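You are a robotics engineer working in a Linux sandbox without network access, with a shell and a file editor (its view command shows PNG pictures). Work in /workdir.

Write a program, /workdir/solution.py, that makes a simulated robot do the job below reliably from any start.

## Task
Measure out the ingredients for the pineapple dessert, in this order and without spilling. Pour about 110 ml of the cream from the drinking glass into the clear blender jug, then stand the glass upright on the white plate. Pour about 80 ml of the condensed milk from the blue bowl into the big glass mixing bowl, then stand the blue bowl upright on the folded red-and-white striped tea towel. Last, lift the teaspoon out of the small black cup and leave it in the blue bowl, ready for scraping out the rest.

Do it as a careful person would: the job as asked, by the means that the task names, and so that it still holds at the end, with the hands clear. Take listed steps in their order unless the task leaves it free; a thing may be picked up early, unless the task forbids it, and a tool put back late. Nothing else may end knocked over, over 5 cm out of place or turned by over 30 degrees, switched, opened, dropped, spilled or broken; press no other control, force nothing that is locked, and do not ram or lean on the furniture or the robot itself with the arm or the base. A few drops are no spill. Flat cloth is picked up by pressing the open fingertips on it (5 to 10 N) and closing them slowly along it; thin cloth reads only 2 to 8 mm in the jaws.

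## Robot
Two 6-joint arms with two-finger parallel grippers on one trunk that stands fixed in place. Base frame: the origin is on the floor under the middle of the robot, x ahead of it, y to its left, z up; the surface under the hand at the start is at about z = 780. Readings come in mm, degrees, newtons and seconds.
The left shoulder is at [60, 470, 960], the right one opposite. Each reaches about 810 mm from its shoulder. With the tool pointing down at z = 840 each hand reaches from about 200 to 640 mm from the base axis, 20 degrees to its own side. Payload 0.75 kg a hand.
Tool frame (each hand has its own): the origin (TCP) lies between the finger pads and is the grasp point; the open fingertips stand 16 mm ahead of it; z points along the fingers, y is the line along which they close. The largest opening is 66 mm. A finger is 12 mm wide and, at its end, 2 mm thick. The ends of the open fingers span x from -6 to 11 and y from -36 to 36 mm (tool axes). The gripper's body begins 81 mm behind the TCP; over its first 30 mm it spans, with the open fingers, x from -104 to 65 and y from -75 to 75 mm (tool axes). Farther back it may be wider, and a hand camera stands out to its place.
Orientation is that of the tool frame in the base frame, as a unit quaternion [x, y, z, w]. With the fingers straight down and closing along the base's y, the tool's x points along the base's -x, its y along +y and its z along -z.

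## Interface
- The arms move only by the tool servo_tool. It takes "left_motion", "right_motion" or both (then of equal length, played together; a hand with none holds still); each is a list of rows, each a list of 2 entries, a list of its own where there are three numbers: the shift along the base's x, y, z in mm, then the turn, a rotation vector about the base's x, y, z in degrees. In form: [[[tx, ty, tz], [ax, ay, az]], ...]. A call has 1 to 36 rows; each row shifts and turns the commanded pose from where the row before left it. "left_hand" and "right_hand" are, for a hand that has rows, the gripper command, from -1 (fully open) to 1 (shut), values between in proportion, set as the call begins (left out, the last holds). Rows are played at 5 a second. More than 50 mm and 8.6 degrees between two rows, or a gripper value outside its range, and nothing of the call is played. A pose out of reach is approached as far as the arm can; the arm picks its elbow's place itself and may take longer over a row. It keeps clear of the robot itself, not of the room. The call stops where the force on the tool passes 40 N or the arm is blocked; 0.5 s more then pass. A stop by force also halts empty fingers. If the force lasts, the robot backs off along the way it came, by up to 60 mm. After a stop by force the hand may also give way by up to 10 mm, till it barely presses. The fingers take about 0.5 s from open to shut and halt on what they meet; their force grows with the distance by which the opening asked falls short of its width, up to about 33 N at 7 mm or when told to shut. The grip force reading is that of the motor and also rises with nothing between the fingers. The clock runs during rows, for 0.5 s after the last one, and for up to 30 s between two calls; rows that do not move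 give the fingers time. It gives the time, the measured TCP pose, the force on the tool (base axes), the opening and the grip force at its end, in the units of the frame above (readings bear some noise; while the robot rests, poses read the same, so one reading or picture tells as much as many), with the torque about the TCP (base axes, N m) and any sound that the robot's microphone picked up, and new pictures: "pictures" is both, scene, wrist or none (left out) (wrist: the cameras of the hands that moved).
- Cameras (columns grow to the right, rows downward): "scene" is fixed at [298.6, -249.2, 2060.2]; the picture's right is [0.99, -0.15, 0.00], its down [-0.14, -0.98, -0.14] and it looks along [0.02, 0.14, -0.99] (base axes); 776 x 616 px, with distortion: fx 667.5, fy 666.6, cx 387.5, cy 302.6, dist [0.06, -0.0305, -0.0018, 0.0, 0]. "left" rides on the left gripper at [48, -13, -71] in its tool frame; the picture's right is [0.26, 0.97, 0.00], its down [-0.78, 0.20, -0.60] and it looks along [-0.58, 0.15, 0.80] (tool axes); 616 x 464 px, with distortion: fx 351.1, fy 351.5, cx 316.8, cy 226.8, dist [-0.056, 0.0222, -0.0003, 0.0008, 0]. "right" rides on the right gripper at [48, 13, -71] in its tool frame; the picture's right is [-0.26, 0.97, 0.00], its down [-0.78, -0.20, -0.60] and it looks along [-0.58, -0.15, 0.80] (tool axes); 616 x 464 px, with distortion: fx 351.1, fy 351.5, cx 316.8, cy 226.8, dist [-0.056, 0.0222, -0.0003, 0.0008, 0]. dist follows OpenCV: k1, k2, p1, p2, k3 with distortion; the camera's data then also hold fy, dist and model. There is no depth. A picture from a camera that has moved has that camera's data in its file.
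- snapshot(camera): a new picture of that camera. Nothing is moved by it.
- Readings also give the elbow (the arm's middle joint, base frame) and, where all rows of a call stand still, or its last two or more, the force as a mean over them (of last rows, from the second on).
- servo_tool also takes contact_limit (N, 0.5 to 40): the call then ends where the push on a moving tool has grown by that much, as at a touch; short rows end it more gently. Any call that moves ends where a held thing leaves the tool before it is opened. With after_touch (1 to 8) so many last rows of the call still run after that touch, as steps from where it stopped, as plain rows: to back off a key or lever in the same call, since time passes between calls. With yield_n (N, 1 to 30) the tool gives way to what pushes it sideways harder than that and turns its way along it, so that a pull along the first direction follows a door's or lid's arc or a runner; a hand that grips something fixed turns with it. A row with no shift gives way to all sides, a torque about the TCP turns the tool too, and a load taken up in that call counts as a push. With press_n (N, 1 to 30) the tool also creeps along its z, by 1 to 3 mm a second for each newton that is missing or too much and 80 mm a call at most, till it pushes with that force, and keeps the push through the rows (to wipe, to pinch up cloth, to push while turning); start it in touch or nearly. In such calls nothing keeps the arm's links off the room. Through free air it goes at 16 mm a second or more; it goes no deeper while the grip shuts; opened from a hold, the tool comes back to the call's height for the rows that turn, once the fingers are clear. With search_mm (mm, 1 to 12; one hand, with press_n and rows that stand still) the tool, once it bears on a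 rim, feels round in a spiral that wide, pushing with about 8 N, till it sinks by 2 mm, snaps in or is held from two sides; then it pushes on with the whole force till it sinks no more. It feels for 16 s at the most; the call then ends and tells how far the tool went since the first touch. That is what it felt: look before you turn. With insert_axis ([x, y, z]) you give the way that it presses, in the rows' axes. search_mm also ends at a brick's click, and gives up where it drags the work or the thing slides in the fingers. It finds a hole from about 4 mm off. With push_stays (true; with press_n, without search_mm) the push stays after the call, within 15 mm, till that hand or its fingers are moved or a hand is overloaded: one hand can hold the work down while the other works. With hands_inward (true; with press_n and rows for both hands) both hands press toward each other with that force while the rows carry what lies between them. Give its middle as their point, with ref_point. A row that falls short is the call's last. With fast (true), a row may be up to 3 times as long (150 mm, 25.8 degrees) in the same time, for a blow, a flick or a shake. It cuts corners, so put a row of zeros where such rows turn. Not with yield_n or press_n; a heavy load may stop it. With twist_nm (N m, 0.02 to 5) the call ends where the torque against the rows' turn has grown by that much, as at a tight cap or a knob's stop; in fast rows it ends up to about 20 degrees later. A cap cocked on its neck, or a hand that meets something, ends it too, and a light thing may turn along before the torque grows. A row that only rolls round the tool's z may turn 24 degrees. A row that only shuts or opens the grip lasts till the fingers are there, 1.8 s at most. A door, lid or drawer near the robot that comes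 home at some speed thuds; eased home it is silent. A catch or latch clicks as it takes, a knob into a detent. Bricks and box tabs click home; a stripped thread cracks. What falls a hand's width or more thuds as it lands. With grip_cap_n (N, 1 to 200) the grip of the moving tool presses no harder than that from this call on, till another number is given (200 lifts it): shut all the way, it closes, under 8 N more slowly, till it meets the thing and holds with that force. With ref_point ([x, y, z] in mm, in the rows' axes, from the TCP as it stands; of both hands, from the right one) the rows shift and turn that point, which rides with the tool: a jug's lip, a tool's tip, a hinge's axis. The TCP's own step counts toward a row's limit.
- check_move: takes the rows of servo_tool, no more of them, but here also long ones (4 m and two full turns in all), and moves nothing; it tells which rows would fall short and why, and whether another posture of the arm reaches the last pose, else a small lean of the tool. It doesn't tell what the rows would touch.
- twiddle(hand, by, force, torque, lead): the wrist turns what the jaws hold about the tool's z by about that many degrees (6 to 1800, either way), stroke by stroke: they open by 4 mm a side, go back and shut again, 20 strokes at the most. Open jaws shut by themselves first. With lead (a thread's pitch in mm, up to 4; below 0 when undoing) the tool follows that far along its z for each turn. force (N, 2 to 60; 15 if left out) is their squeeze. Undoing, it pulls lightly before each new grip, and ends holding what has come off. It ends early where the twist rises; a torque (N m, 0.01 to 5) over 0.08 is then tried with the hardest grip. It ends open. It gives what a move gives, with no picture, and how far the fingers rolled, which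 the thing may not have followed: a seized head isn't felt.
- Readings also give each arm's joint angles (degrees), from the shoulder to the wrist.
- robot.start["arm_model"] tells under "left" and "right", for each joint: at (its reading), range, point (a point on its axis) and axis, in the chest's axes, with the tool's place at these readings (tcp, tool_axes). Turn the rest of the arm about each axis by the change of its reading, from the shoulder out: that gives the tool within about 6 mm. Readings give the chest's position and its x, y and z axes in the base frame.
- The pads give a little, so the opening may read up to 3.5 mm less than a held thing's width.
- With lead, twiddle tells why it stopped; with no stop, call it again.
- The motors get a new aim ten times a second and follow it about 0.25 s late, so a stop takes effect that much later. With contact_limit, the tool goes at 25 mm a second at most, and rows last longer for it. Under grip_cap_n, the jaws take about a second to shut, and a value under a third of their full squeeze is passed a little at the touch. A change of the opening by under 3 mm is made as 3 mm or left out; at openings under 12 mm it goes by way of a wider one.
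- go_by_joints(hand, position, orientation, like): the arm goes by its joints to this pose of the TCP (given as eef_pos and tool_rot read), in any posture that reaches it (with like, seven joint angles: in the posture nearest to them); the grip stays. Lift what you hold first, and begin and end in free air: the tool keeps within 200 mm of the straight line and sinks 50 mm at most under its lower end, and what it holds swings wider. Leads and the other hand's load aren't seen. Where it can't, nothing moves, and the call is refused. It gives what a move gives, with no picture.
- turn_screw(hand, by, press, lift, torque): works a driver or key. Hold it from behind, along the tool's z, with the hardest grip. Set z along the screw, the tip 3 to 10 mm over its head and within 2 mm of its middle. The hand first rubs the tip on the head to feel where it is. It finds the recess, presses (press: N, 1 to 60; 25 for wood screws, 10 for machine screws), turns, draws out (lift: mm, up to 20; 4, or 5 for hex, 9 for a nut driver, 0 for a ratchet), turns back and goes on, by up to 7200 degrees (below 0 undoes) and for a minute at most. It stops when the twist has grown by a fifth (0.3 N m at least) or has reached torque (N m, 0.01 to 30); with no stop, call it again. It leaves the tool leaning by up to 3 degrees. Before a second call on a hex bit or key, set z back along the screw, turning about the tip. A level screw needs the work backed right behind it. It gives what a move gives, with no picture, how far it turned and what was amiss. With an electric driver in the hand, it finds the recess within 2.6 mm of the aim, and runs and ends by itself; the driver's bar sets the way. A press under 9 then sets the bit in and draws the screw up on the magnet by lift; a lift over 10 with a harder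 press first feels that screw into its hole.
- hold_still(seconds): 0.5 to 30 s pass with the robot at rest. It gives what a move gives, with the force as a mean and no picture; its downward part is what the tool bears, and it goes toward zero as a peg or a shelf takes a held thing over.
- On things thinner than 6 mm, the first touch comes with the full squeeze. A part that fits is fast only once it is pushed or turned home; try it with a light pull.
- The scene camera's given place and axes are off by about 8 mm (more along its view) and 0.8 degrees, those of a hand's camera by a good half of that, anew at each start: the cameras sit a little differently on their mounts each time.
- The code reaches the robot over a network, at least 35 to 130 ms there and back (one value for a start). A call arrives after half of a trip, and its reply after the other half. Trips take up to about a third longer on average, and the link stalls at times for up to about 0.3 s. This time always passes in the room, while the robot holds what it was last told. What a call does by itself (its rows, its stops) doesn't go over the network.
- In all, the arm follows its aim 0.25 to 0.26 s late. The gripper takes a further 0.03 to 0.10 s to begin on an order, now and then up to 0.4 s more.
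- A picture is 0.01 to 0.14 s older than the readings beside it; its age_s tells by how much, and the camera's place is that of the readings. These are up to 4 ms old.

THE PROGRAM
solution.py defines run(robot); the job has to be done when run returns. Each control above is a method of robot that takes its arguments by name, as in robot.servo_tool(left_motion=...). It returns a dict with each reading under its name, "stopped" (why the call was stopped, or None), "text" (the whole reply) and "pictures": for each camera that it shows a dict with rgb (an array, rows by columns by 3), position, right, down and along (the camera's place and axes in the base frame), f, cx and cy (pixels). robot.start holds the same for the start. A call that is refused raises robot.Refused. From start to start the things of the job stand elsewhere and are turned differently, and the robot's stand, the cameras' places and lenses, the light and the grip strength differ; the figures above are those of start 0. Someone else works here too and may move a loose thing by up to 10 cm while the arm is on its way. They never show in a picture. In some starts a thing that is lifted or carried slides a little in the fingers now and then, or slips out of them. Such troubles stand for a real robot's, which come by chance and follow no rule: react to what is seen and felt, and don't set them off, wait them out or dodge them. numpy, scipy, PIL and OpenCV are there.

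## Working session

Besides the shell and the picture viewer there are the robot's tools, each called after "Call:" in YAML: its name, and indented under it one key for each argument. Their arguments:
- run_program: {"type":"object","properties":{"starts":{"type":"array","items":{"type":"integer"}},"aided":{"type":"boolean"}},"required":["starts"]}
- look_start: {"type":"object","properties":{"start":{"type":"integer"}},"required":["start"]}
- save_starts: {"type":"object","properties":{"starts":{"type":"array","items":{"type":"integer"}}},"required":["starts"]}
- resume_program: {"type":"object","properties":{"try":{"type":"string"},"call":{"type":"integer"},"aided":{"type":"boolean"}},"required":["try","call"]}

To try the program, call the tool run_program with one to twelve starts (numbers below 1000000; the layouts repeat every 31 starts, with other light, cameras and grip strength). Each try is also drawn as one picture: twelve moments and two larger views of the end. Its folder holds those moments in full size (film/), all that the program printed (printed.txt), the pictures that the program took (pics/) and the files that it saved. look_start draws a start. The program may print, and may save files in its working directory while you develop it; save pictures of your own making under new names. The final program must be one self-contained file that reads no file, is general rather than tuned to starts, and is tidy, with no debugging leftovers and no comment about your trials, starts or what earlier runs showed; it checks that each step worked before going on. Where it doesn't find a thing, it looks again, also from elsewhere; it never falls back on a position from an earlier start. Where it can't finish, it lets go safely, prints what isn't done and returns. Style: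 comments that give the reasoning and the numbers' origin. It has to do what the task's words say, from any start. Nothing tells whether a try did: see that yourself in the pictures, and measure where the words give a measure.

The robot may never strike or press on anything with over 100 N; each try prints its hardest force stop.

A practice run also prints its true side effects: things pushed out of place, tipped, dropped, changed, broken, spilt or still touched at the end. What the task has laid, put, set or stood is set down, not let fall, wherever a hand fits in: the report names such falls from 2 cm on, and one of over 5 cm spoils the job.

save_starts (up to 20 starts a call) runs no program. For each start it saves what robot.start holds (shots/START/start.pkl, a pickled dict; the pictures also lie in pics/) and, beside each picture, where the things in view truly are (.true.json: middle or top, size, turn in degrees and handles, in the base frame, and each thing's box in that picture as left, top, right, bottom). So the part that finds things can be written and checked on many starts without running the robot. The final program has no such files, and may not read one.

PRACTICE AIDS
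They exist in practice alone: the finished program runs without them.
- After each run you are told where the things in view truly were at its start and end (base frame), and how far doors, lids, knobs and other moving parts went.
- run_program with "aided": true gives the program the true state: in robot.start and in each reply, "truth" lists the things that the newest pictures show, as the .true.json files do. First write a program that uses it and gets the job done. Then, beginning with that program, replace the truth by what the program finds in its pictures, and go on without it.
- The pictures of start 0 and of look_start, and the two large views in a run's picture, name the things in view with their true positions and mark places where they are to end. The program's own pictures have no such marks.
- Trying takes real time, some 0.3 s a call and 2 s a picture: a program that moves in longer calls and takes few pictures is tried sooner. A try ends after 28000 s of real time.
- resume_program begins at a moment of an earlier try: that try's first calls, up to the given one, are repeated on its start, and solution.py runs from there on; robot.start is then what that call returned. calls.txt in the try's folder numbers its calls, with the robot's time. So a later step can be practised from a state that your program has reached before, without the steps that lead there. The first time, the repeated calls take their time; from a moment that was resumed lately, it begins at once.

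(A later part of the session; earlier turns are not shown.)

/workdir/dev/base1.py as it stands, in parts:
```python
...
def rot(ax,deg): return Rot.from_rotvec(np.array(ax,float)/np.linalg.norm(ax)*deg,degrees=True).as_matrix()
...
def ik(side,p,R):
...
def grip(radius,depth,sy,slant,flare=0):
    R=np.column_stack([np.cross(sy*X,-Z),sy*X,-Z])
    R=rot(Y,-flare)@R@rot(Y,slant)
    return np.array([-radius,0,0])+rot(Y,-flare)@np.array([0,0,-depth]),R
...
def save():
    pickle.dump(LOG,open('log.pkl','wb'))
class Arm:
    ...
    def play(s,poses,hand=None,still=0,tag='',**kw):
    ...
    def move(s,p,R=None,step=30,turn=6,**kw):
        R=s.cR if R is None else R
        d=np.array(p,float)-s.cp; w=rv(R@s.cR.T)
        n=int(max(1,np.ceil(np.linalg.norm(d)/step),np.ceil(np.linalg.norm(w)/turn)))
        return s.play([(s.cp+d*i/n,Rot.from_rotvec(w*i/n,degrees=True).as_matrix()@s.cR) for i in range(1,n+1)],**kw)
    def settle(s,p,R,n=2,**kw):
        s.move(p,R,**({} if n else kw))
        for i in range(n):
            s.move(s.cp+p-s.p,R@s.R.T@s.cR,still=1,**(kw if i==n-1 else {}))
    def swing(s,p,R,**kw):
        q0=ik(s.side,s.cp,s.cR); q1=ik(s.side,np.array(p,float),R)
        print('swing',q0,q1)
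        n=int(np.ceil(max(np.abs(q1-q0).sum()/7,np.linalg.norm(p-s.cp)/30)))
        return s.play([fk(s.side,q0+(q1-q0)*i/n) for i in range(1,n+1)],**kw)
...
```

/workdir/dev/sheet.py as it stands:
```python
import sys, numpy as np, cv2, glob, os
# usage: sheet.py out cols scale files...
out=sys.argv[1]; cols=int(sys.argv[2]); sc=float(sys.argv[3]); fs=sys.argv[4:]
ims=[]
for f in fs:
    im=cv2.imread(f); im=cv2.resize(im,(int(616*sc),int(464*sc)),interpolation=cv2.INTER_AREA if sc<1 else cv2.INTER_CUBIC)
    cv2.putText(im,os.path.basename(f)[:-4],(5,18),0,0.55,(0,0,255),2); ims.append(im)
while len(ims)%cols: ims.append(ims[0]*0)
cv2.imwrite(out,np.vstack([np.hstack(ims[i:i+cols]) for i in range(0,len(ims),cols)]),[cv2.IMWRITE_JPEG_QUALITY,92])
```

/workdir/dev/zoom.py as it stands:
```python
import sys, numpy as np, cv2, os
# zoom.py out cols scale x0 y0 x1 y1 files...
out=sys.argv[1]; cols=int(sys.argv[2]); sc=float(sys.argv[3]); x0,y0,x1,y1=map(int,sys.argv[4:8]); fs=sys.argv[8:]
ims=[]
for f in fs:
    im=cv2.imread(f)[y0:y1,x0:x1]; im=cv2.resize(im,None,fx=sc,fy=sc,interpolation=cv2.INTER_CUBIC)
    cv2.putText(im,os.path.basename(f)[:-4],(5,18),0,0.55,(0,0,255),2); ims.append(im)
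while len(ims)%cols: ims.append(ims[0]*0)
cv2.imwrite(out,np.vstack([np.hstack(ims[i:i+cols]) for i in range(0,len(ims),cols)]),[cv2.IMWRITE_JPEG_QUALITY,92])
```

Call:
resume_program:
  try: "006_start1"
  call: 16
  aided: true

```text
start 1: the program ran to its end; ended at 51 s after 7 calls; force stops 0; side effects: blue bowl tipped; spilled 209 ml or g; something was spilt; picture: runs/007_start1/film.png
truly, at the start (base frame, mm): drinking glass middle [527.0, -309.0, 826.0], turned 6.0 degrees; blender jug middle [430.0, -60.0, 891.0], turned -90.0 degrees; side plate middle [304.0, -320.0, 790.0], turned -179.0 degrees; blue bowl middle [460.0, 110.0, 811.0], turned -90.0 degrees; glass mixing bowl middle [460.0, 310.0, 830.0], turned -90.0 degrees; folded tea towel middle [290.0, 100.0, 788.0], turned -90.0 degrees; teaspoon middle [592.0, 124.0, 834.0], turned -75.0 degrees; filler cap middle [320.0, 700.0, 801.0], turned -90.0 degrees; blender lid middle [320.0, 700.0, 792.0], turned -90.0 degrees
truly, at the end (base frame, mm): drinking glass middle [527.0, -309.0, 826.0], turned 6.0 degrees; blender jug middle [430.0, -60.0, 891.0], turned -90.0 degrees; side plate middle [304.0, -320.0, 790.0], turned -179.0 degrees; blue bowl middle [396.0, 117.0, 831.0], turned -99.0 degrees; glass mixing bowl middle [460.0, 310.0, 830.0], turned -90.0 degrees; folded tea towel middle [290.0, 100.0, 788.0], turned -90.0 degrees; teaspoon middle [592.0, 124.0, 834.0], turned -75.0 degrees; small black cup middle [598.0, 95.0, 808.0], turned -90.0 degrees; blender speed dial middle [607.0, -91.0, 857.0], turned to 0.0 degrees (shut 0.0, open 135.0); pineapple piece middle [699.0, 163.0, 814.0], turned 79.0 degrees; pineapple piece middle [710.0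, 143.0, 815.0], turned 48.0 degrees; pineapple piece middle [708.0, 151.0, 806.0], turned 66.0 degrees; pineapple piece middle [717.0, 168.0, 814.0], turned 66.0 degrees; pineapple piece middle [724.0, 167.0, 805.0], turned 92.0 degrees; pineapple piece middle [727.0, 187.0, 821.0], turned -87.0 degrees; pineapple piece middle [726.0, 142.0, 806.0], turned -31.0 degrees
truly, parts that move: blender speed dial turns from 0 (shut) to 135 (open) degrees: 0 at the start, 0 to 0 on the way, 0 at the end
0 wait left t 37.2 cmd [408.7 131.9 878. ] err [ -6.8   8.2 -25.3] [3.1 2.4 0.6] F [3.0, -3.3, -12.6] w 3.8 22.5 
[([454.0, 109.0, 826.0], 3, -97.0)] [401.9 140.1 852.7]
1 wait left t 41.0 cmd [408.7 131.9 878. ] err [ -6.5   7.4 -23.8] [3.  2.3 0.6] F [3.5, -3.7, -11.3] w 3.8 23.2 
[([454.0, 108.0, 827.0], 3, -97.0)] [402.2 139.3 854.2]
2 wait left t 44.9 cmd [408.7 131.9 878. ] err [ -6.2   6.9 -22.6] [2.9 2.1 0.6] F [4.2, -4.3, -10.8] w 3.8 23.1 
[([454.0, 107.0, 829.0], 3, -97.0)] [402.5 138.8 855.4]
3 up left t 46.1 cmd [408.7 131.9 893. ] err [ -6.8   7.6 -28.3] [3.4 2.6 0.7] F [0.7, 0.6, -13.4] w 3.8 22.9 
[([454.0, 108.0, 838.0], 3, -97.0)] [401.9 139.5 864.7]
4 up left t 47.4 cmd [408.7 131.9 908. ] err [ -6.3   7.1 -28.7] [3.4 2.6 0.7] F [1.3, 0.5, -14.4] w 3.8 23.0 
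[([454.0, 107.0, 852.0], 3, -97.0)] [402.4 139.  879.3]
5 up left t 48.6 cmd [408.7 131.9 923. ] err [ -6.1   6.4 -28.7] [3.4 2.6 0.7] F [0.4, -0.5, -13.8] w 3.8 22.6 
[([454.0, 106.0, 867.0], 3, -97.0)] [402.6 138.3 894.3]
6 up left t 50.6 cmd [408.7 131.9 938. ] err [ -4.5   3.6 -20.5] [2.3 1.9 0.4] F [1.3, -2.4, 1.3] w 0.0 18.4 stopped in row 3 (left hand): the held thing left the tool; the commanded pose is now the measured one
time_s: 50.6
left_eef_pos: [404.2, 135.5, 917.5]
left_tool_rot: [-0.53, 0.833, -0.133, 0.09]
left_ft_force: [1.3, -2.4, 1.3]
left_wrist_torque: [0.32, 0.17, 0.1]
left_width: 0.0
left_gripper_force: 18.4
left_joint angles: [47.2, 17.5, 0.0, 96.4, -9.6, 49.5, 117.2]
left_elbow: [159.9, 362.1, 1228.1]
right_eef_pos: [300.4, -470.4, 1158.7]
right_tool_rot: [0.002, 1.0, 0.0, -0.002]
right_ft_force: [-0.8, -0.6, -0.5]
right_wrist_torque: [0.02, -0.02, -0.02]
right_width: 66.1
right_gripper_force: 0.1
right_joint angles: [-0.1, -19.3, 0.0, 90.7, 0.0, 108.8, 0.1]
right_elbow: [16.7, -470.1, 1263.0]
left joints allow a turn about the tool's z of: [290.0, -50.0]
chest position: [0.1, -0.0, 960.1]
chest axes: [[1.0, 0.0, 0.0], [0.0, 1.0, 0.0], [0.0, 0.0, 1.0]]
stopped in row 3 (left hand): the held thing left the tool; the commanded pose is now the measured one
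[([396.0, 117.0, 831.0], 58, -99.0)] [404.2 135.5 917.5]
```

```bash
cd /workdir; ls runs/007_start1/pics runs/007_start1/film; python3 dev/sheet.py dev/s.jpg 4 0.7 $(ls runs/007_start1/pics/*left.png | tail -4)
```

```text
runs/007_start1/film:
00_0s.png
01_6s.png
02_6s.png
03_12s.png
04_21s.png
05_27s.png
06_27s.png
07_33s.png
08_41s.png
09_46s.png
10_46s.png
11_51s.png

runs/007_start1/pics:
021_left.json
021_left.png
023_left.json
023_left.png
024_left.json
024_left.png
026_left.json
026_left.png
027_left.json
027_left.png
029_left.json
029_left.png
030_left.json
030_left.png
031_left.json
031_left.png
```

View /workdir/runs/007_start1/film.png

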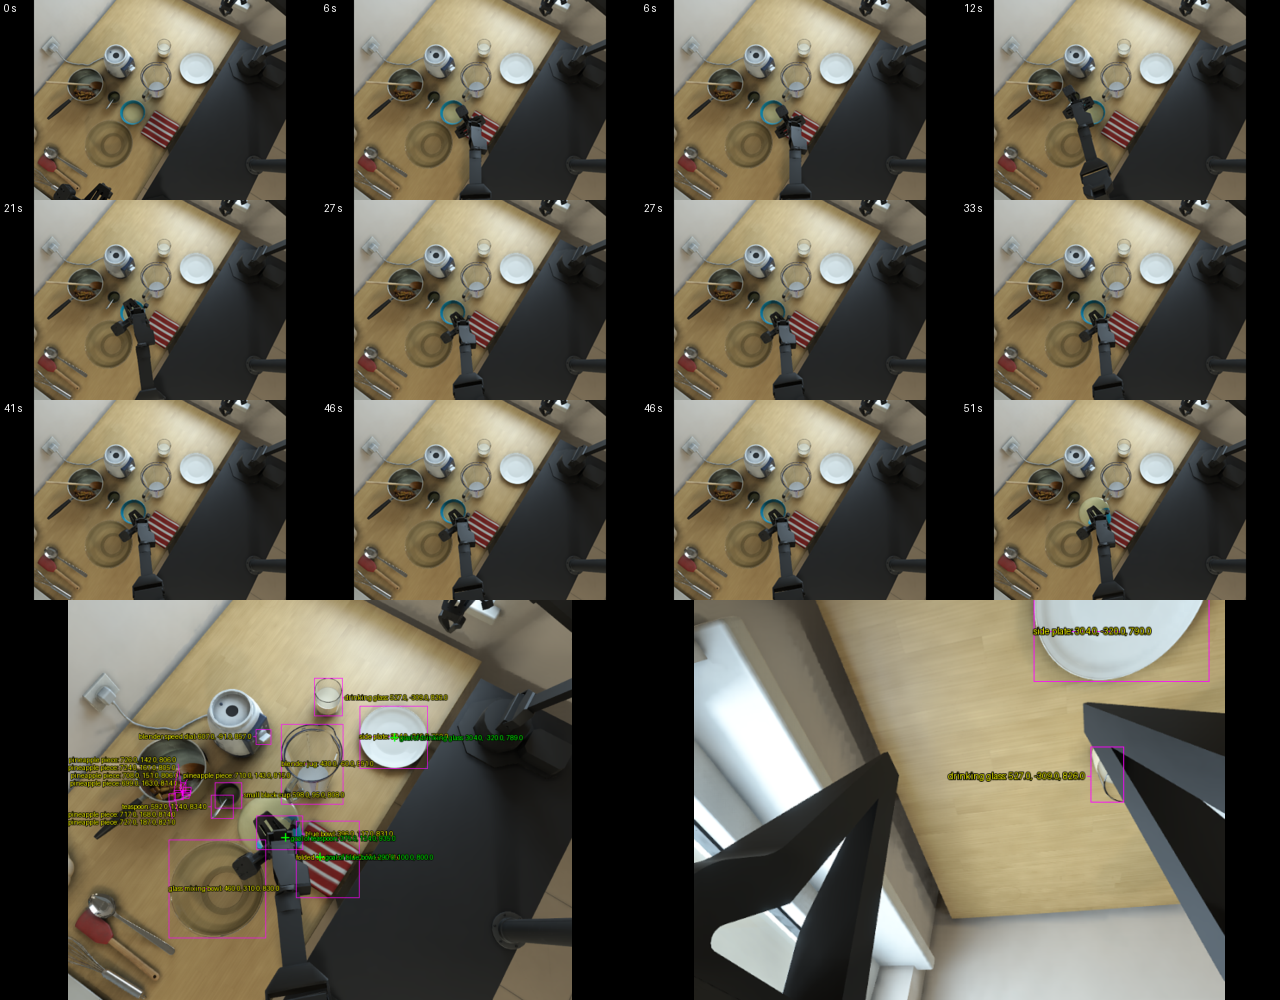

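```bash
cd /workdir; P=runs/007_start1/pics; python3 dev/zoom.py dev/s.jpg 4 2.2 200 60 400 300 runs/006_start1/pics/019_left.png $P/021_left.png $P/026_left.png $P/030_left.png
cat dev/base1.py > solution.py; cat >> solution.py <<'E'
def run(robot):
    L=Arm(robot,'left')
    L.cp=np.array([408.7,131.9,878.]); L.cR=rot([3.4,2.6,0.6],-4.3)@L.R
    tr=lambda: print([(t['centre'],t['tilt'],t['yaw']) for t in L.r['truth'] if t['name']=='blue bowl'],L.p)
    L.move(L.cp+[-10,15,10],step=4,pictures='wrist',tag='side'); tr()
    for i in range(16):
        r=L.move(L.cp+[-2,2,10],step=5,still=1,tag='up'); tr()
        if r['stopped']: break
    save()
E
```

```text
(no output)
```

Call:
resume_program:
  try: "006_start1"
  call: 16
  aided: true

```text
start 1: the program ran to its end; ended at 42 s after 5 calls; force stops 0; side effects: blue bowl tipped; spilled 208 ml or g; something was spilt; picture: runs/008_start1/film.png
truly, at the start (base frame, mm): drinking glass middle [527.0, -309.0, 826.0], turned 6.0 degrees; blender jug middle [430.0, -60.0, 891.0], turned -90.0 degrees; side plate middle [304.0, -320.0, 790.0], turned -179.0 degrees; blue bowl middle [460.0, 110.0, 811.0], turned -90.0 degrees; glass mixing bowl middle [460.0, 310.0, 830.0], turned -90.0 degrees; folded tea towel middle [290.0, 100.0, 788.0], turned -90.0 degrees; teaspoon middle [592.0, 124.0, 834.0], turned -75.0 degrees; filler cap middle [320.0, 700.0, 801.0], turned -90.0 degrees; blender lid middle [320.0, 700.0, 792.0], turned -90.0 degrees
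truly, at the end (base frame, mm): drinking glass middle [527.0, -309.0, 826.0], turned 6.0 degrees; blender jug middle [430.0, -60.0, 891.0], turned -90.0 degrees; side plate middle [304.0, -320.0, 790.0], turned -179.0 degrees; blue bowl middle [419.0, 124.0, 831.0], turned -105.0 degrees; glass mixing bowl middle [460.0, 310.0, 830.0], turned -90.0 degrees; folded tea towel middle [290.0, 100.0, 788.0], turned -90.0 degrees; teaspoon middle [592.0, 124.0, 834.0], turned -75.0 degrees; small black cup middle [598.0, 95.0, 808.0], turned -90.0 degrees; pineapple piece middle [699.0, 163.0, 814.0], turned 79.0 degrees; blender speed dial middle [607.0, -91.0, 857.0], turned to 0.0 degrees (shut 0.0, open 135.0); pineapple piece middle [710.0, 143.0, 815.0], turned 48.0 degrees; pineapple piece middle [708.0, 151.0, 806.0], turned 66.0 degrees; pineapple piece middle [717.0, 168.0, 814.0], turned 66.0 degrees; pineapple piece middle [727.0, 187.0, 821.0], turned -87.0 degrees; pineapple piece middle [724.0, 167.0, 805.0], turned 92.0 degrees; pineapple piece middle [726.0, 142.0, 806.0], turned -31.0 degrees
truly, parts that move: blender speed dial turns from 0 (shut) to 135 (open) degrees: 0 at the start, 0 to 0 on the way, 0 at the end
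0 side left t 35.2 cmd [398.7 146.9 888. ] err [ -4.4   1.9 -21.4] [2.5 2.  0.3] F [11.7, -14.4, -10.1] w 3.8 23.1 
[([446.0, 117.0, 840.0], 2, -97.0)] [394.3 148.8 866.6]
1 up left t 36.7 cmd [396.7 148.9 898. ] err [ -5.5   3.2 -22.2] [2.7 2.1 0.5] F [7.9, -10.3, -10.8] w 3.8 23.0 
[([443.0, 120.0, 849.0], 2, -97.0)] [391.2 152.1 875.8]
2 up left t 38.1 cmd [394.7 150.9 908. ] err [ -5.1   3.9 -22.4] [2.9 2.3 0.4] F [6.2, -7.1, -11.5] w 3.8 23.3 
[([441.0, 123.0, 859.0], 2, -97.0)] [389.6 154.8 885.6]
3 up left t 39.5 cmd [392.7 152.9 918. ] err [ -5.3   4.4 -22.5] [2.9 2.3 0.5] F [6.0, -5.3, -12.3] w 3.8 23.3 
[([439.0, 125.0, 869.0], 3, -97.0)] [387.4 157.3 895.5]
4 up left t 41.5 cmd [390.7 154.9 928. ] err [ -4.9   3.4 -17.5] [2.2 1.8 0.3] F [-5.5, 3.0, -1.1] w 0.0 18.2 stopped in row 4 (left hand): the held thing left the tool; the commanded pose is now the measured one
time_s: 41.5
left_eef_pos: [385.8, 158.3, 910.5]
left_tool_rot: [-0.529, 0.833, -0.134, 0.09]
left_ft_force: [-5.5, 3.0, -1.1]
left_wrist_torque: [-0.12, -0.19, -0.04]
left_width: 0.0
left_gripper_force: 18.2
left_joint angles: [46.9, 13.0, 0.0, 104.5, -10.1, 45.7, 117.8]
left_elbow: [146.0, 378.1, 1239.1]
right_eef_pos: [300.4, -470.3, 1158.7]
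right_tool_rot: [0.002, 1.0, 0.0, -0.002]
right_ft_force: [-0.1, 0.2, -0.2]
right_wrist_torque: [0.02, 0.0, 0.01]
right_width: 66.1
right_gripper_force: 0.0
right_joint angles: [-0.1, -19.3, 0.0, 90.7, 0.0, 108.8, 0.1]
right_elbow: [16.7, -470.1, 1263.0]
left joints allow a turn about the tool's z of: [290.0, -50.0]
chest position: [0.1, -0.0, 960.1]
chest axes: [[1.0, 0.0, 0.0], [0.0, 1.0, 0.0], [0.0, 0.0, 1.0]]
stopped in row 4 (left hand): the held thing left the tool; the commanded pose is now the measured one
[([419.0, 124.0, 831.0], 58, -105.0)] [385.8 158.3 910.5]
```

View /workdir/dev/s.jpg

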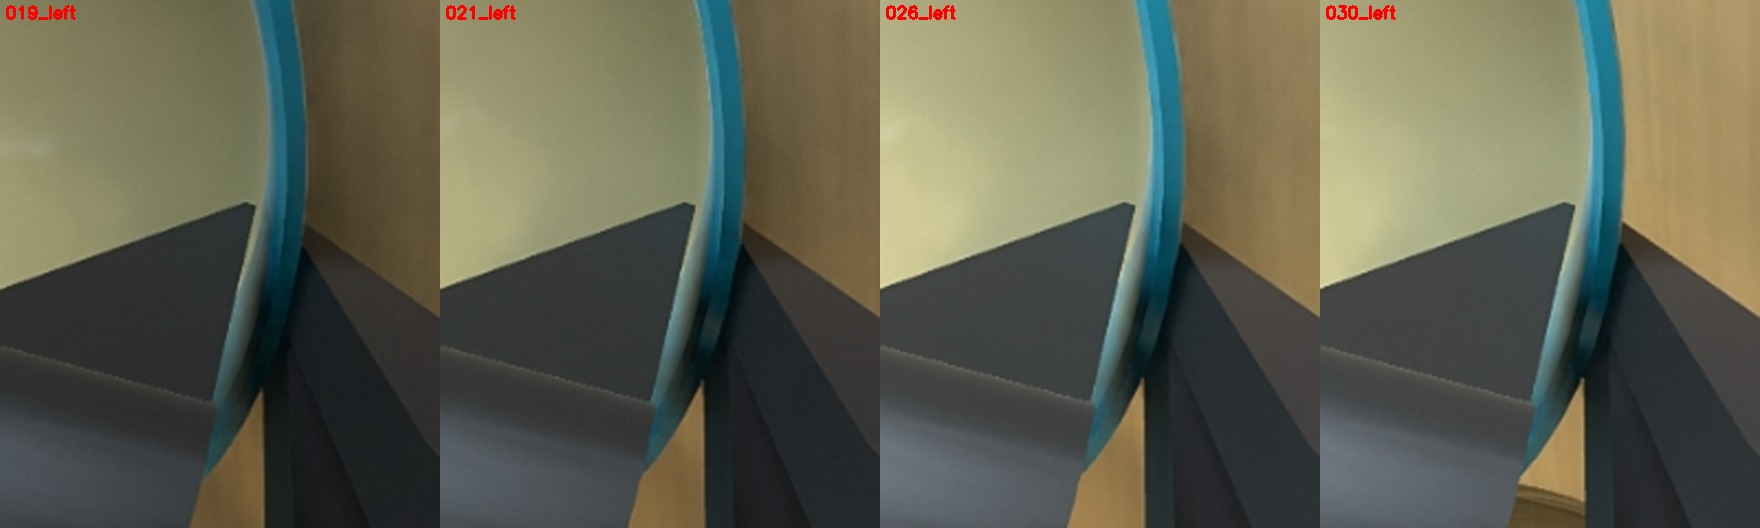

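```bash
cd /workdir; cat > dev/vis0.py <<'E'
import numpy as np, cv2, json, pickle
from scipy.spatial.transform import Rotation as Rot
from scipy.optimize import least_squares
from scipy.ndimage import map_coordinates, gaussian_filter, gaussian_filter1d
np.set_printoptions(precision=2, suppress=True, linewidth=200)
class Cam:
    def __init__(s,p):
        s.rgb=p['rgb']; s.pos=np.array(p['position'],float)
        s.R=Rot.from_matrix(np.column_stack([p['right'],p['down'],p['along']])).as_matrix()
        s.K=np.array([[p['f'],0,p['cx']],[0,p.get('fy',p['f']),p['cy']],[0,0,1.]]); s.dist=np.array(p.get('dist',np.zeros(5)),float)
    def proj(s,P):
        c=(np.asarray(P,float)-s.pos)@s.R
        x,y=c[...,0]/c[...,2],c[...,1]/c[...,2]
        k1,k2,p1,p2,k3=s.dist; r2=x*x+y*y; g=1+r2*(k1+r2*(k2+r2*k3))
        return np.stack([(x*g+2*p1*x*y+p2*(r2+2*x*x))*s.K[0,0]+s.K[0,2],(y*g+p1*(r2+2*y*y)+2*p2*x*y)*s.K[1,1]+s.K[1,2]],-1)
    def rays(s,uv):
        n=cv2.undistortPointsIter(np.asarray(uv,float).reshape(-1,1,2),s.K,s.dist,None,None,(3,30,1e-9)).reshape(-1,2)
        d=np.column_stack([n,np.ones(len(n))])@s.R.T
        return d/np.linalg.norm(d,axis=1)[:,None]
    def hit(s,uv,z):
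        d=s.rays(uv); return s.pos+d*((z-s.pos[2])/d[:,2])[:,None]
def load(f):
    p=json.load(open(f[:-4]+'.json')); p['rgb']=cv2.imread(f)[...,::-1].copy(); return Cam(p)
def basis(n):
    n=n/np.linalg.norm(n); a=np.array([1.,0,0]) if abs(n[0])<.9 else np.array([0,1.,0]); a=a-n*(a@n); a/=np.linalg.norm(a); return np.column_stack([a,np.cross(n,a),n])
def circ(c,n,r,N=180):
    B=basis(np.array(n,float)); t=np.linspace(0,2*np.pi,N,endpoint=False)
    return c+r*(np.outer(np.cos(t),B[:,0])+np.outer(np.sin(t),B[:,1]))
def show(cam,curves,sc=3,box=None,dots=()):
    im=cv2.resize(cam.rgb,None,fx=sc,fy=sc,interpolation=cv2.INTER_CUBIC)
    cols=[(255,0,0),(0,255,0),(255,0,255),(255,255,0),(0,0,255)]
    for i,c in enumerate(curves):
        uv=cam.proj(c) if c.shape[-1]==3 else c
        for u,v in uv:
            if np.isfinite(u) and abs(u)<5000 and abs(v)<5000: cv2.circle(im,(int(round((u+.5)*sc-.5)),int(round((v+.5)*sc-.5))),1,cols[i%5],-1)
    if box: im=im[box[1]*sc:box[3]*sc,box[0]*sc:box[2]*sc]
    return im
def wr(f,im): cv2.imwrite(f,im[...,::-1],[cv2.IMWRITE_JPEG_QUALITY,93])
E
cat > dev/bowl1.py <<'E'
from vis0 import *
from scipy.spatial import cKDTree
P='../runs/006_start1/pics/'
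def blue(c):
    f=c.rgb.astype(float); return ((f[...,2]-f[...,0])/(f.sum(2)+20))
out=[]
for n in ('001','002','004','009'):
    c=load(P+n+'_left.png')
    m=(blue(c)>0.13).astype(np.uint8)
    N,lab,st,_=cv2.connectedComponentsWithStats(m); k=1+np.argmax(st[1:,4]); m=(lab==k).astype(np.uint8)
    x,y,w,h=st[k,:4]; cx,cy=x+w//2,y+h//2
    im=show(c,[circ(np.array([460,110,841.]),[0,0,1],66.5)],3)
    im=cv2.copyMakeBorder(im,300,300,300,300,0)
    out.append(im[cy*3+300-300:cy*3+300+300,cx*3+300-400:cx*3+300+400])
wr('s.jpg',np.vstack([np.hstack(out[:2]),np.hstack(out[2:])]))
E
cd dev; python3 bowl1.py
```

```text
(no output)
```

View /workdir/dev/s.jpg

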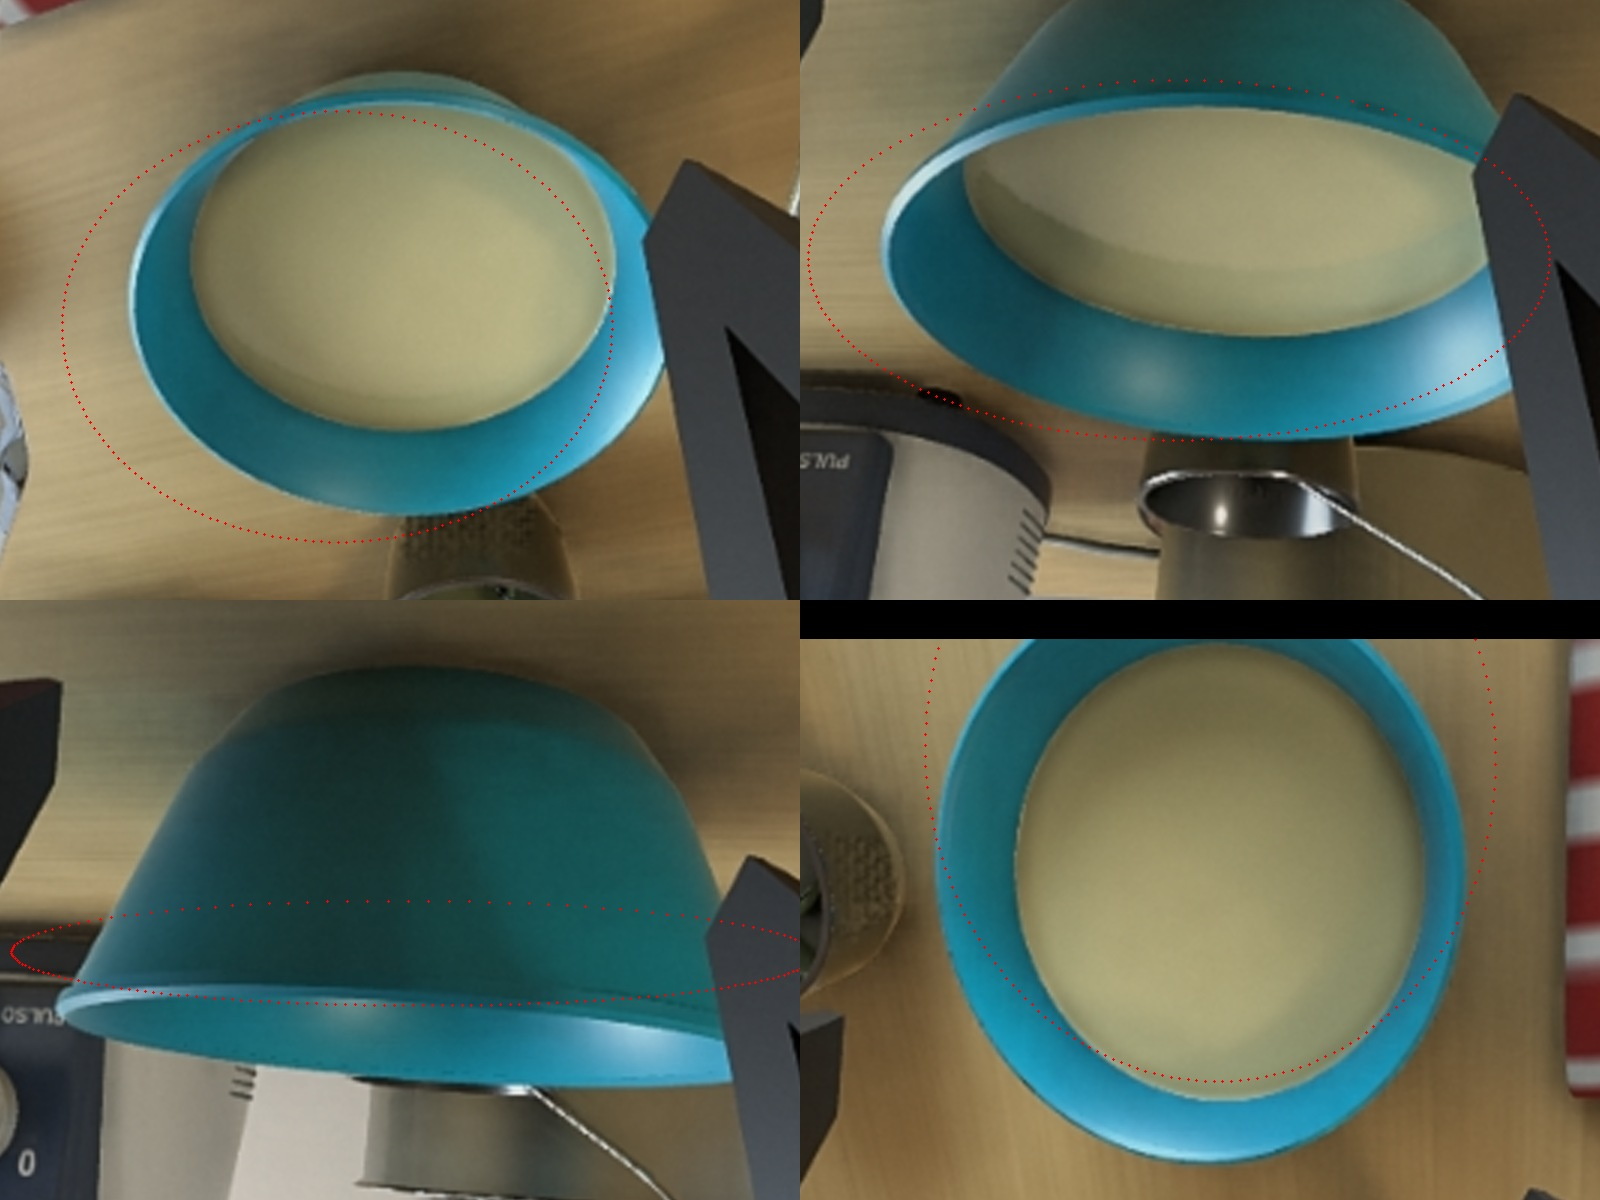

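```bash
cd /workdir; cat dev/base1.py > solution.py; cat >> solution.py <<'E'
def run(robot):
    T={t['name']:t for t in robot.start['truth']}
    A=Arm(robot,'right'); L=Arm(robot,'left')
    b=np.array(T['blue bowl']['centre']); b[2]=841
    mb=np.array(T['glass mixing bowl']['centre'])
    gp,gR=grip(64,14,1,22,20)
    RV=rot(Z,-22)
    p,R=b+RV@gp,RV@gR
    n=RV@rot(Y,-20)@Z
    L.swing(p+[0,0,220],R,pictures='wrist',tag='high')
    L.move(p+n*90,R,pictures='wrist',tag='mid')
    L.settle(p+n*45,R,pictures='wrist',hand=0.2,tag='low')
    L.settle(p,R,pictures='wrist',tag='in')
    L.move(L.cp,hand=1,still=5,pictures='wrist',tag='shut')
    tr=lambda: print([(t['centre'],t['tilt'],t['yaw']) for t in L.r['truth'] if t['name']=='blue bowl'],L.p)
    tr()
    L.move(L.cp+[0,5,45],step=5,pictures='wrist',tag='lift'); tr()
    r=L.move(L.cp+[-10,25,130],step=10,still=10,pictures='wrist',tag='up'); tr()
    if r['stopped']: save(); return
    def pose(th):
        RV=rot(Z,20)@rot(Y,th); u=rot(Z,20)@X
        lip=np.array([mb[0],mb[1],881+np.interp(th,[0,45],[115,85])])
        c=lip-RV@[64,0,0]
        return c+RV@gp,RV@gR
    print(ik('left',*pose(0)),ik('left',*pose(35)))
    L.move(*pose(0),step=10,turn=3,still=5,pictures='wrist',tag='over'); tr()
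    th=0
    for t in (15,22,26,30):
        r=L.play([pose(a) for a in np.arange(th+1,t+.1,1)],still=15,pictures='wrist',tag='tilt%d'%t); th=t; tr()
        if r['stopped']: save(); return
    for i in range(2):
        L.move(L.cp,still=30,pictures='wrist',tag='wait'); tr()
    L.play([pose(a) for a in np.linspace(th,0,15)],still=3,pictures='wrist',tag='back'); tr()
    for i in range(3):
        L.move(L.cp,still=35,pictures='both' if i==2 else 'wrist',tag='wait'); tr()
    save()
E
```

```text
(no output)
```

Call:
run_program:
  starts: [1,2]
  aided: true

```text
start 1: the program ran to its end; ended at 92 s after 22 calls; force stops 0; side effects: blue bowl is still touched; picture: runs/009_start1/film.png
truly, at the start (base frame, mm): drinking glass middle [527.0, -309.0, 826.0], turned 6.0 degrees; blender jug middle [430.0, -60.0, 891.0], turned -90.0 degrees; side plate middle [304.0, -320.0, 790.0], turned -179.0 degrees; blue bowl middle [460.0, 110.0, 811.0], turned -90.0 degrees; glass mixing bowl middle [460.0, 310.0, 830.0], turned -90.0 degrees; folded tea towel middle [290.0, 100.0, 788.0], turned -90.0 degrees; teaspoon middle [592.0, 124.0, 834.0], turned -75.0 degrees; filler cap middle [320.0, 700.0, 801.0], turned -90.0 degrees; blender lid middle [320.0, 700.0, 792.0], turned -90.0 degrees
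truly, at the end (base frame, mm): drinking glass middle [527.0, -309.0, 826.0], turned 6.0 degrees; blender jug middle [430.0, -60.0, 891.0], turned -90.0 degrees; side plate middle [304.0, -320.0, 790.0], turned -179.0 degrees; blue bowl middle [384.0, 285.0, 950.0], turned -53.0 degrees; glass mixing bowl middle [460.0, 310.0, 830.0], turned -90.0 degrees; folded tea towel middle [290.0, 100.0, 788.0], turned -90.0 degrees; teaspoon middle [592.0, 124.0, 834.0], turned -75.0 degrees; small black cup middle [598.0, 95.0, 808.0], turned -90.0 degrees; pineapple piece middle [699.0, 163.0, 814.0], turned 79.0 degrees; pineapple piece middle [708.0, 151.0, 806.0], turned 66.0 degrees; pineapple piece middle [717.0, 168.0, 814.0], turned 66.0 degrees; pineapple piece middle [710.0, 143.0, 815.0], turned 48.0 degrees; pineapple piece middle [727.0, 187.0, 821.0], turned -87.0 degrees; pineapple piece middle [724.0, 167.0, 805.0], turned 92.0 degrees; pineapple piece middle [734.0, 168.0, 814.0], turned 98.0 degrees; pineapple piece middle [730.0, 149.0, 814.0], turned -24.0 degrees
truly, parts that move: blender speed dial turns from 0 (shut) to 135 (open) degrees: 0 at the start, 0 to 0 on the way, 0 at the end; pulse button slides from 0 (shut) to 3 (open) mm: -0 at the start, -0 to -0 on the way, -0 at the end
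4 831.5] err [-1.7  4.2 -4.2] [ 0.2  0.7 -0.1] F [-4.7, 10.3, 1.8] w 3.2 22.9 
[([451.0, 111.0, 813.0], 4, -92.0)] [406.  131.6 827.3]
9 lift left t 19.8 cmd [407.7 132.4 876.5] err [ -7.2   5.6 -27.7] [ 2.6  2.7 -0.2] F [-0.4, 0.2, -13.9] w 3.5 22.6 
[([445.0, 116.0, 830.0], 2, -94.0)] [400.5 138.  848.8]
10 up left t 25.2 cmd [ 397.7  157.4 1006.5] err [ -2.6  -1.1 -24. ] [ 2.3  2.7 -0.5] F [2.1, -4.6, -10.5] w 3.5 23.5 
[([441.0, 132.0, 965.0], 2, -95.0)] [395.1 156.3 982.5]
[-49.6   7.9  99.9  25.3  87.9  12. ] [-34.2  17.3  75.9   1.5 113.2  39. ]
11 over left t 29.7 cmd [344.2 267.9 982.8] err [ -0.6  -2.8 -13.8] [ 0.9  1.8 -0.9] F [10.4, -12.7, -5.5] w 3.5 23.2 
[([385.0, 282.0, 947.0], 3, -53.0)] [343.6 265.1 969. ]
12 tilt15 left t 36.3 cmd [ 345.   268.1 1005.2] err [-2.4  0.4 -4.2] [ 0.4  0.7 -0.2] F [-7.5, 6.9, -7.7] w 3.5 23.3 
[([381.0, 283.0, 966.0], 16, -54.0)] [ 342.6  268.5 1001. ]
13 tilt22 left t 41.4 cmd [ 348.   269.2 1015.3] err [-2.9  0.8 -3. ] [-0.   0.8 -0.4] F [-7.3, 5.4, -5.6] w 3.5 23.3 
[([381.0, 282.0, 972.0], 23, -55.0)] [ 345.1  270.  1012.3]
14 tilt26 left t 45.8 cmd [ 350.5  270.2 1020.9] err [-2.6 -0.5 -2.5] [ 0.2  0.5 -0.1] F [-11.7, 7.3, -7.1] w 3.5 23.4 
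[([382.0, 282.0, 975.0], 27, -56.0)] [ 347.9  269.7 1018.4]
15 tilt30 left t 50.2 cmd [ 353.5  271.3 1026.2] err [-2.4  0.9 -3. ] [ 0.   0.4 -0. ] F [-12.3, 8.5, -8.6] w 3.5 22.7 
[([384.0, 283.0, 977.0], 31, -57.0)] [ 351.1  272.2 1023.2]
16 wait left t 57.1 cmd [ 353.5  271.3 1026.2] err [-2.   0.7 -2.6] [ 0.   0.4 -0. ] F [-7.7, 4.7, -5.5] w 3.5 23.5 
[([384.0, 283.0, 977.0], 31, -56.0)] [ 351.5  272.  1023.6]
17 wait left t 64.0 cmd [ 353.5  271.3 1026.2] err [-1.6  0.5 -2.6] [-0.1  0.5  0. ] F [-6.7, 5.3, -3.1] w 3.5 23.3 
[([385.0, 283.0, 977.0], 31, -56.0)] [ 351.9  271.8 1023.6]
18 back left t 68.2 cmd [344.2 267.9 982.8] err [ -0.5  -0.1 -11.9] [ 1.   2.3 -0.1] F [11.1, -12.7, -2.4] w 3.5 23.0 
[([385.0, 285.0, 948.0], 4, -53.0)] [343.7 267.8 970.9]
19 wait left t 76.0 cmd [344.2 267.9 982.8] err [ -1.3   0.5 -11.4] [ 1.1  2.3 -0.2] F [7.6, -7.9, -4.7] w 3.5 23.0 
[([384.0, 285.0, 948.0], 4, -53.0)] [342.9 268.4 971.4]
20 wait left t 83.9 cmd [344.2 267.9 982.8] err [ -1.5   0.5 -10.6] [ 0.9  2.1 -0.2] F [6.1, -6.1, -5.2] w 3.5 22.5 
[([384.0, 285.0, 949.0], 4, -53.0)] [342.7 268.4 972.2]
21 wait left t 91.7 cmd [344.2 267.9 982.8] err [ -1.4   0.6 -10. ] [ 0.9  1.9 -0.4] F [4.4, -5.7, -4.8] w 3.5 22.8 
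[([384.0, 285.0, 950.0], 4, -53.0)] [342.8 268.5 972.8]

start 2: the program ran to its end; ended at 91 s after 22 calls; force stops 0; side effects: none; picture: runs/009_start2/film.png
truly, at the start (base frame, mm): drinking glass middle [528.0, -240.0, 826.0], turned -40.0 degrees; blender jug middle [430.0, -60.0, 891.0], turned -90.0 degrees; side plate middle [317.0, -286.0, 790.0], turned 89.0 degrees; blue bowl middle [460.0, 110.0, 811.0], turned -90.0 degrees; glass mixing bowl middle [460.0, 310.0, 830.0], turned -90.0 degrees; folded tea towel middle [290.0, 100.0, 788.0], turned -90.0 degrees; teaspoon middle [592.0, 124.0, 834.0], turned -75.0 degrees; filler cap middle [320.0, 700.0, 801.0], turned -90.0 degrees; blender lid middle [320.0, 700.0, 792.0], turned -90.0 degrees
truly, at the end (base frame, mm): drinking glass middle [528.0, -240.0, 826.0], turned -40.0 degrees; blender jug middle [430.0, -60.0, 891.0], turned -90.0 degrees; side plate middle [317.0, -286.0, 790.0], turned 89.0 degrees; blue bowl middle [485.0, 91.0, 811.0], turned -91.0 degrees; glass mixing bowl middle [460.0, 310.0, 830.0], turned -90.0 degrees; folded tea towel middle [290.0, 100.0, 788.0], turned -90.0 degrees; teaspoon middle [592.0, 124.0, 834.0], turned -75.0 degrees; small black cup middle [598.0, 95.0, 808.0], turned -90.0 degrees; pineapple piece middle [699.0, 163.0, 814.0], turned 79.0 degrees; pineapple piece middle [702.0, 173.0, 806.0], turned 51.0 degrees; pineapple piece middle [709.0, 188.0, 814.0], turned 32.0 degrees; pineapple piece middle [717.0, 168.0, 814.0], turned 66.0 degrees; pineapple piece middle [708.0, 151.0, 806.0], turned 66.0 degrees; pineapple piece middle [705.0, 151.0, 797.0], turned 75.0 degrees; pineapple piece middle [710.0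, 143.0, 815.0], turned 48.0 degrees; pineapple piece middle [727.0, 187.0, 821.0], turned -87.0 degrees
truly, parts that move: blender speed dial turns from 0 (shut) to 135 (open) degrees: 0 at the start, 0 to 0 on the way, 0 at the end
1] w 25.9 0.0 
8 shut left t 16.6 cmd [409.5 128.8 830.8] err [-3.   3.3 -4.7] [ 0.3  1.  -0.1] F [-2.2, 2.2, 2.0] w 0.0 25.8 
[([485.0, 91.0, 811.0], 0, -91.0)] [406.5 132.1 826.1]
9 lift left t 19.2 cmd [409.5 133.8 875.8] err [ -6.4   4.6 -19.1] [ 1.5  1.8 -0.5] F [-0.6, 0.6, -7.9] w 0.0 25.6 
[([485.0, 91.0, 811.0], 0, -91.0)] [403.1 138.4 856.7]
10 up left t 24.7 cmd [ 399.5  158.8 1005.8] err [ -2.6   0.8 -16. ] [ 1.5  1.8 -0.5] F [-0.8, 0.4, -7.9] w 0.0 26.3 
[([485.0, 91.0, 811.0], 0, -91.0)] [396.9 159.6 989.8]
[-49.6   7.9  99.9  25.3  87.9  12. ] [-34.2  17.3  75.9   1.5 113.2  39. ]
11 over left t 29.1 cmd [344.2 267.9 982.8] err [ 1.5 -1.8 -5.6] [ 0.6  1.  -0.5] F [9.9, -10.8, -1.2] w 0.0 25.8 
[([485.0, 91.0, 811.0], 0, -91.0)] [345.7 266.1 977.2]
12 tilt15 left t 35.7 cmd [ 345.   268.1 1005.2] err [-1.5  1.  -0.7] [-0.2  0.2 -0.1] F [-9.0, 7.1, -3.7] w 0.0 26.2 
[([485.0, 91.0, 811.0], 0, -91.0)] [ 343.5  269.1 1004.5]
13 tilt22 left t 40.7 cmd [ 348.   269.2 1015.3] err [-2.4  1.5 -1.3] [-0.2  0.1  0.2] F [-11.0, 8.0, -4.5] w 0.0 25.8 
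[([485.0, 91.0, 811.0], 0, -91.0)] [ 345.6  270.7 1014. ]
14 tilt26 left t 45.1 cmd [ 350.5  270.2 1020.9] err [-1.4  1.3 -0.6] [ 0.1  0.2 -0.1] F [-11.5, 9.1, -5.4] w 0.0 26.3 
[([485.0, 91.0, 811.0], 0, -91.0)] [ 349.1  271.5 1020.3]
15 tilt30 left t 49.5 cmd [ 353.5  271.3 1026.2] err [-2.   1.2 -0.3] [0.  0.2 0.1] F [-10.6, 7.3, -5.8] w 0.0 26.2 
[([485.0, 91.0, 811.0], 0, -91.0)] [ 351.5  272.5 1025.9]
16 wait left t 56.3 cmd [ 353.5  271.3 1026.2] err [-1.3  1.1 -0.3] [0.  0.2 0.1] F [-7.0, 5.0, -2.1] w 0.0 26.1 
[([485.0, 91.0, 811.0], 0, -91.0)] [ 352.2  272.4 1025.9]
17 wait left t 63.1 cmd [ 353.5  271.3 1026.2] err [-1.   1.1 -0.3] [0.  0.2 0.1] F [-4.8, 2.6, -0.5] w 0.0 25.5 
[([485.0, 91.0, 811.0], 0, -91.0)] [ 352.5  272.4 1025.9]
18 back left t 67.4 cmd [344.2 267.9 982.8] err [ 0.6 -1.1 -6.6] [ 0.7  1.2 -0.2] F [11.2, -12.2, 1.8] w 0.0 26.0 
[([485.0, 91.0, 811.0], 0, -91.0)] [344.8 266.8 976.2]
19 wait left t 75.2 cmd [344.2 267.9 982.8] err [-0.2 -0.6 -6.5] [ 0.7  1.2 -0.4] F [6.2, -7.5, 0.1] w 0.0 25.6 
[([485.0, 91.0, 811.0], 0, -91.0)] [344.  267.3 976.3]
20 wait left t 83.0 cmd [344.2 267.9 982.8] err [-0.5 -0.6 -6. ] [ 0.6  1.1 -0.4] F [4.5, -4.9, -1.6] w 0.0 25.5 
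[([485.0, 91.0, 811.0], 0, -91.0)] [343.7 267.3 976.8]
21 wait left t 90.8 cmd [344.2 267.9 982.8] err [-0.4 -0.5 -5.4] [ 0.5  0.9 -0.4] F [3.2, -3.7, -1.4] w 0.0 26.2 
[([485.0, 91.0, 811.0], 0, -91.0)] [343.8 267.4 977.4]
```

```bash
cd /workdir; python3 dev/sheet.py dev/s.jpg 4 0.8 $(ls runs/009_start1/pics/*left.png | grep -v 000_ | tail -16); cat > dev/tr.sh <<'E'
grep -v "^truly"
E
```

```text
(no output)
```

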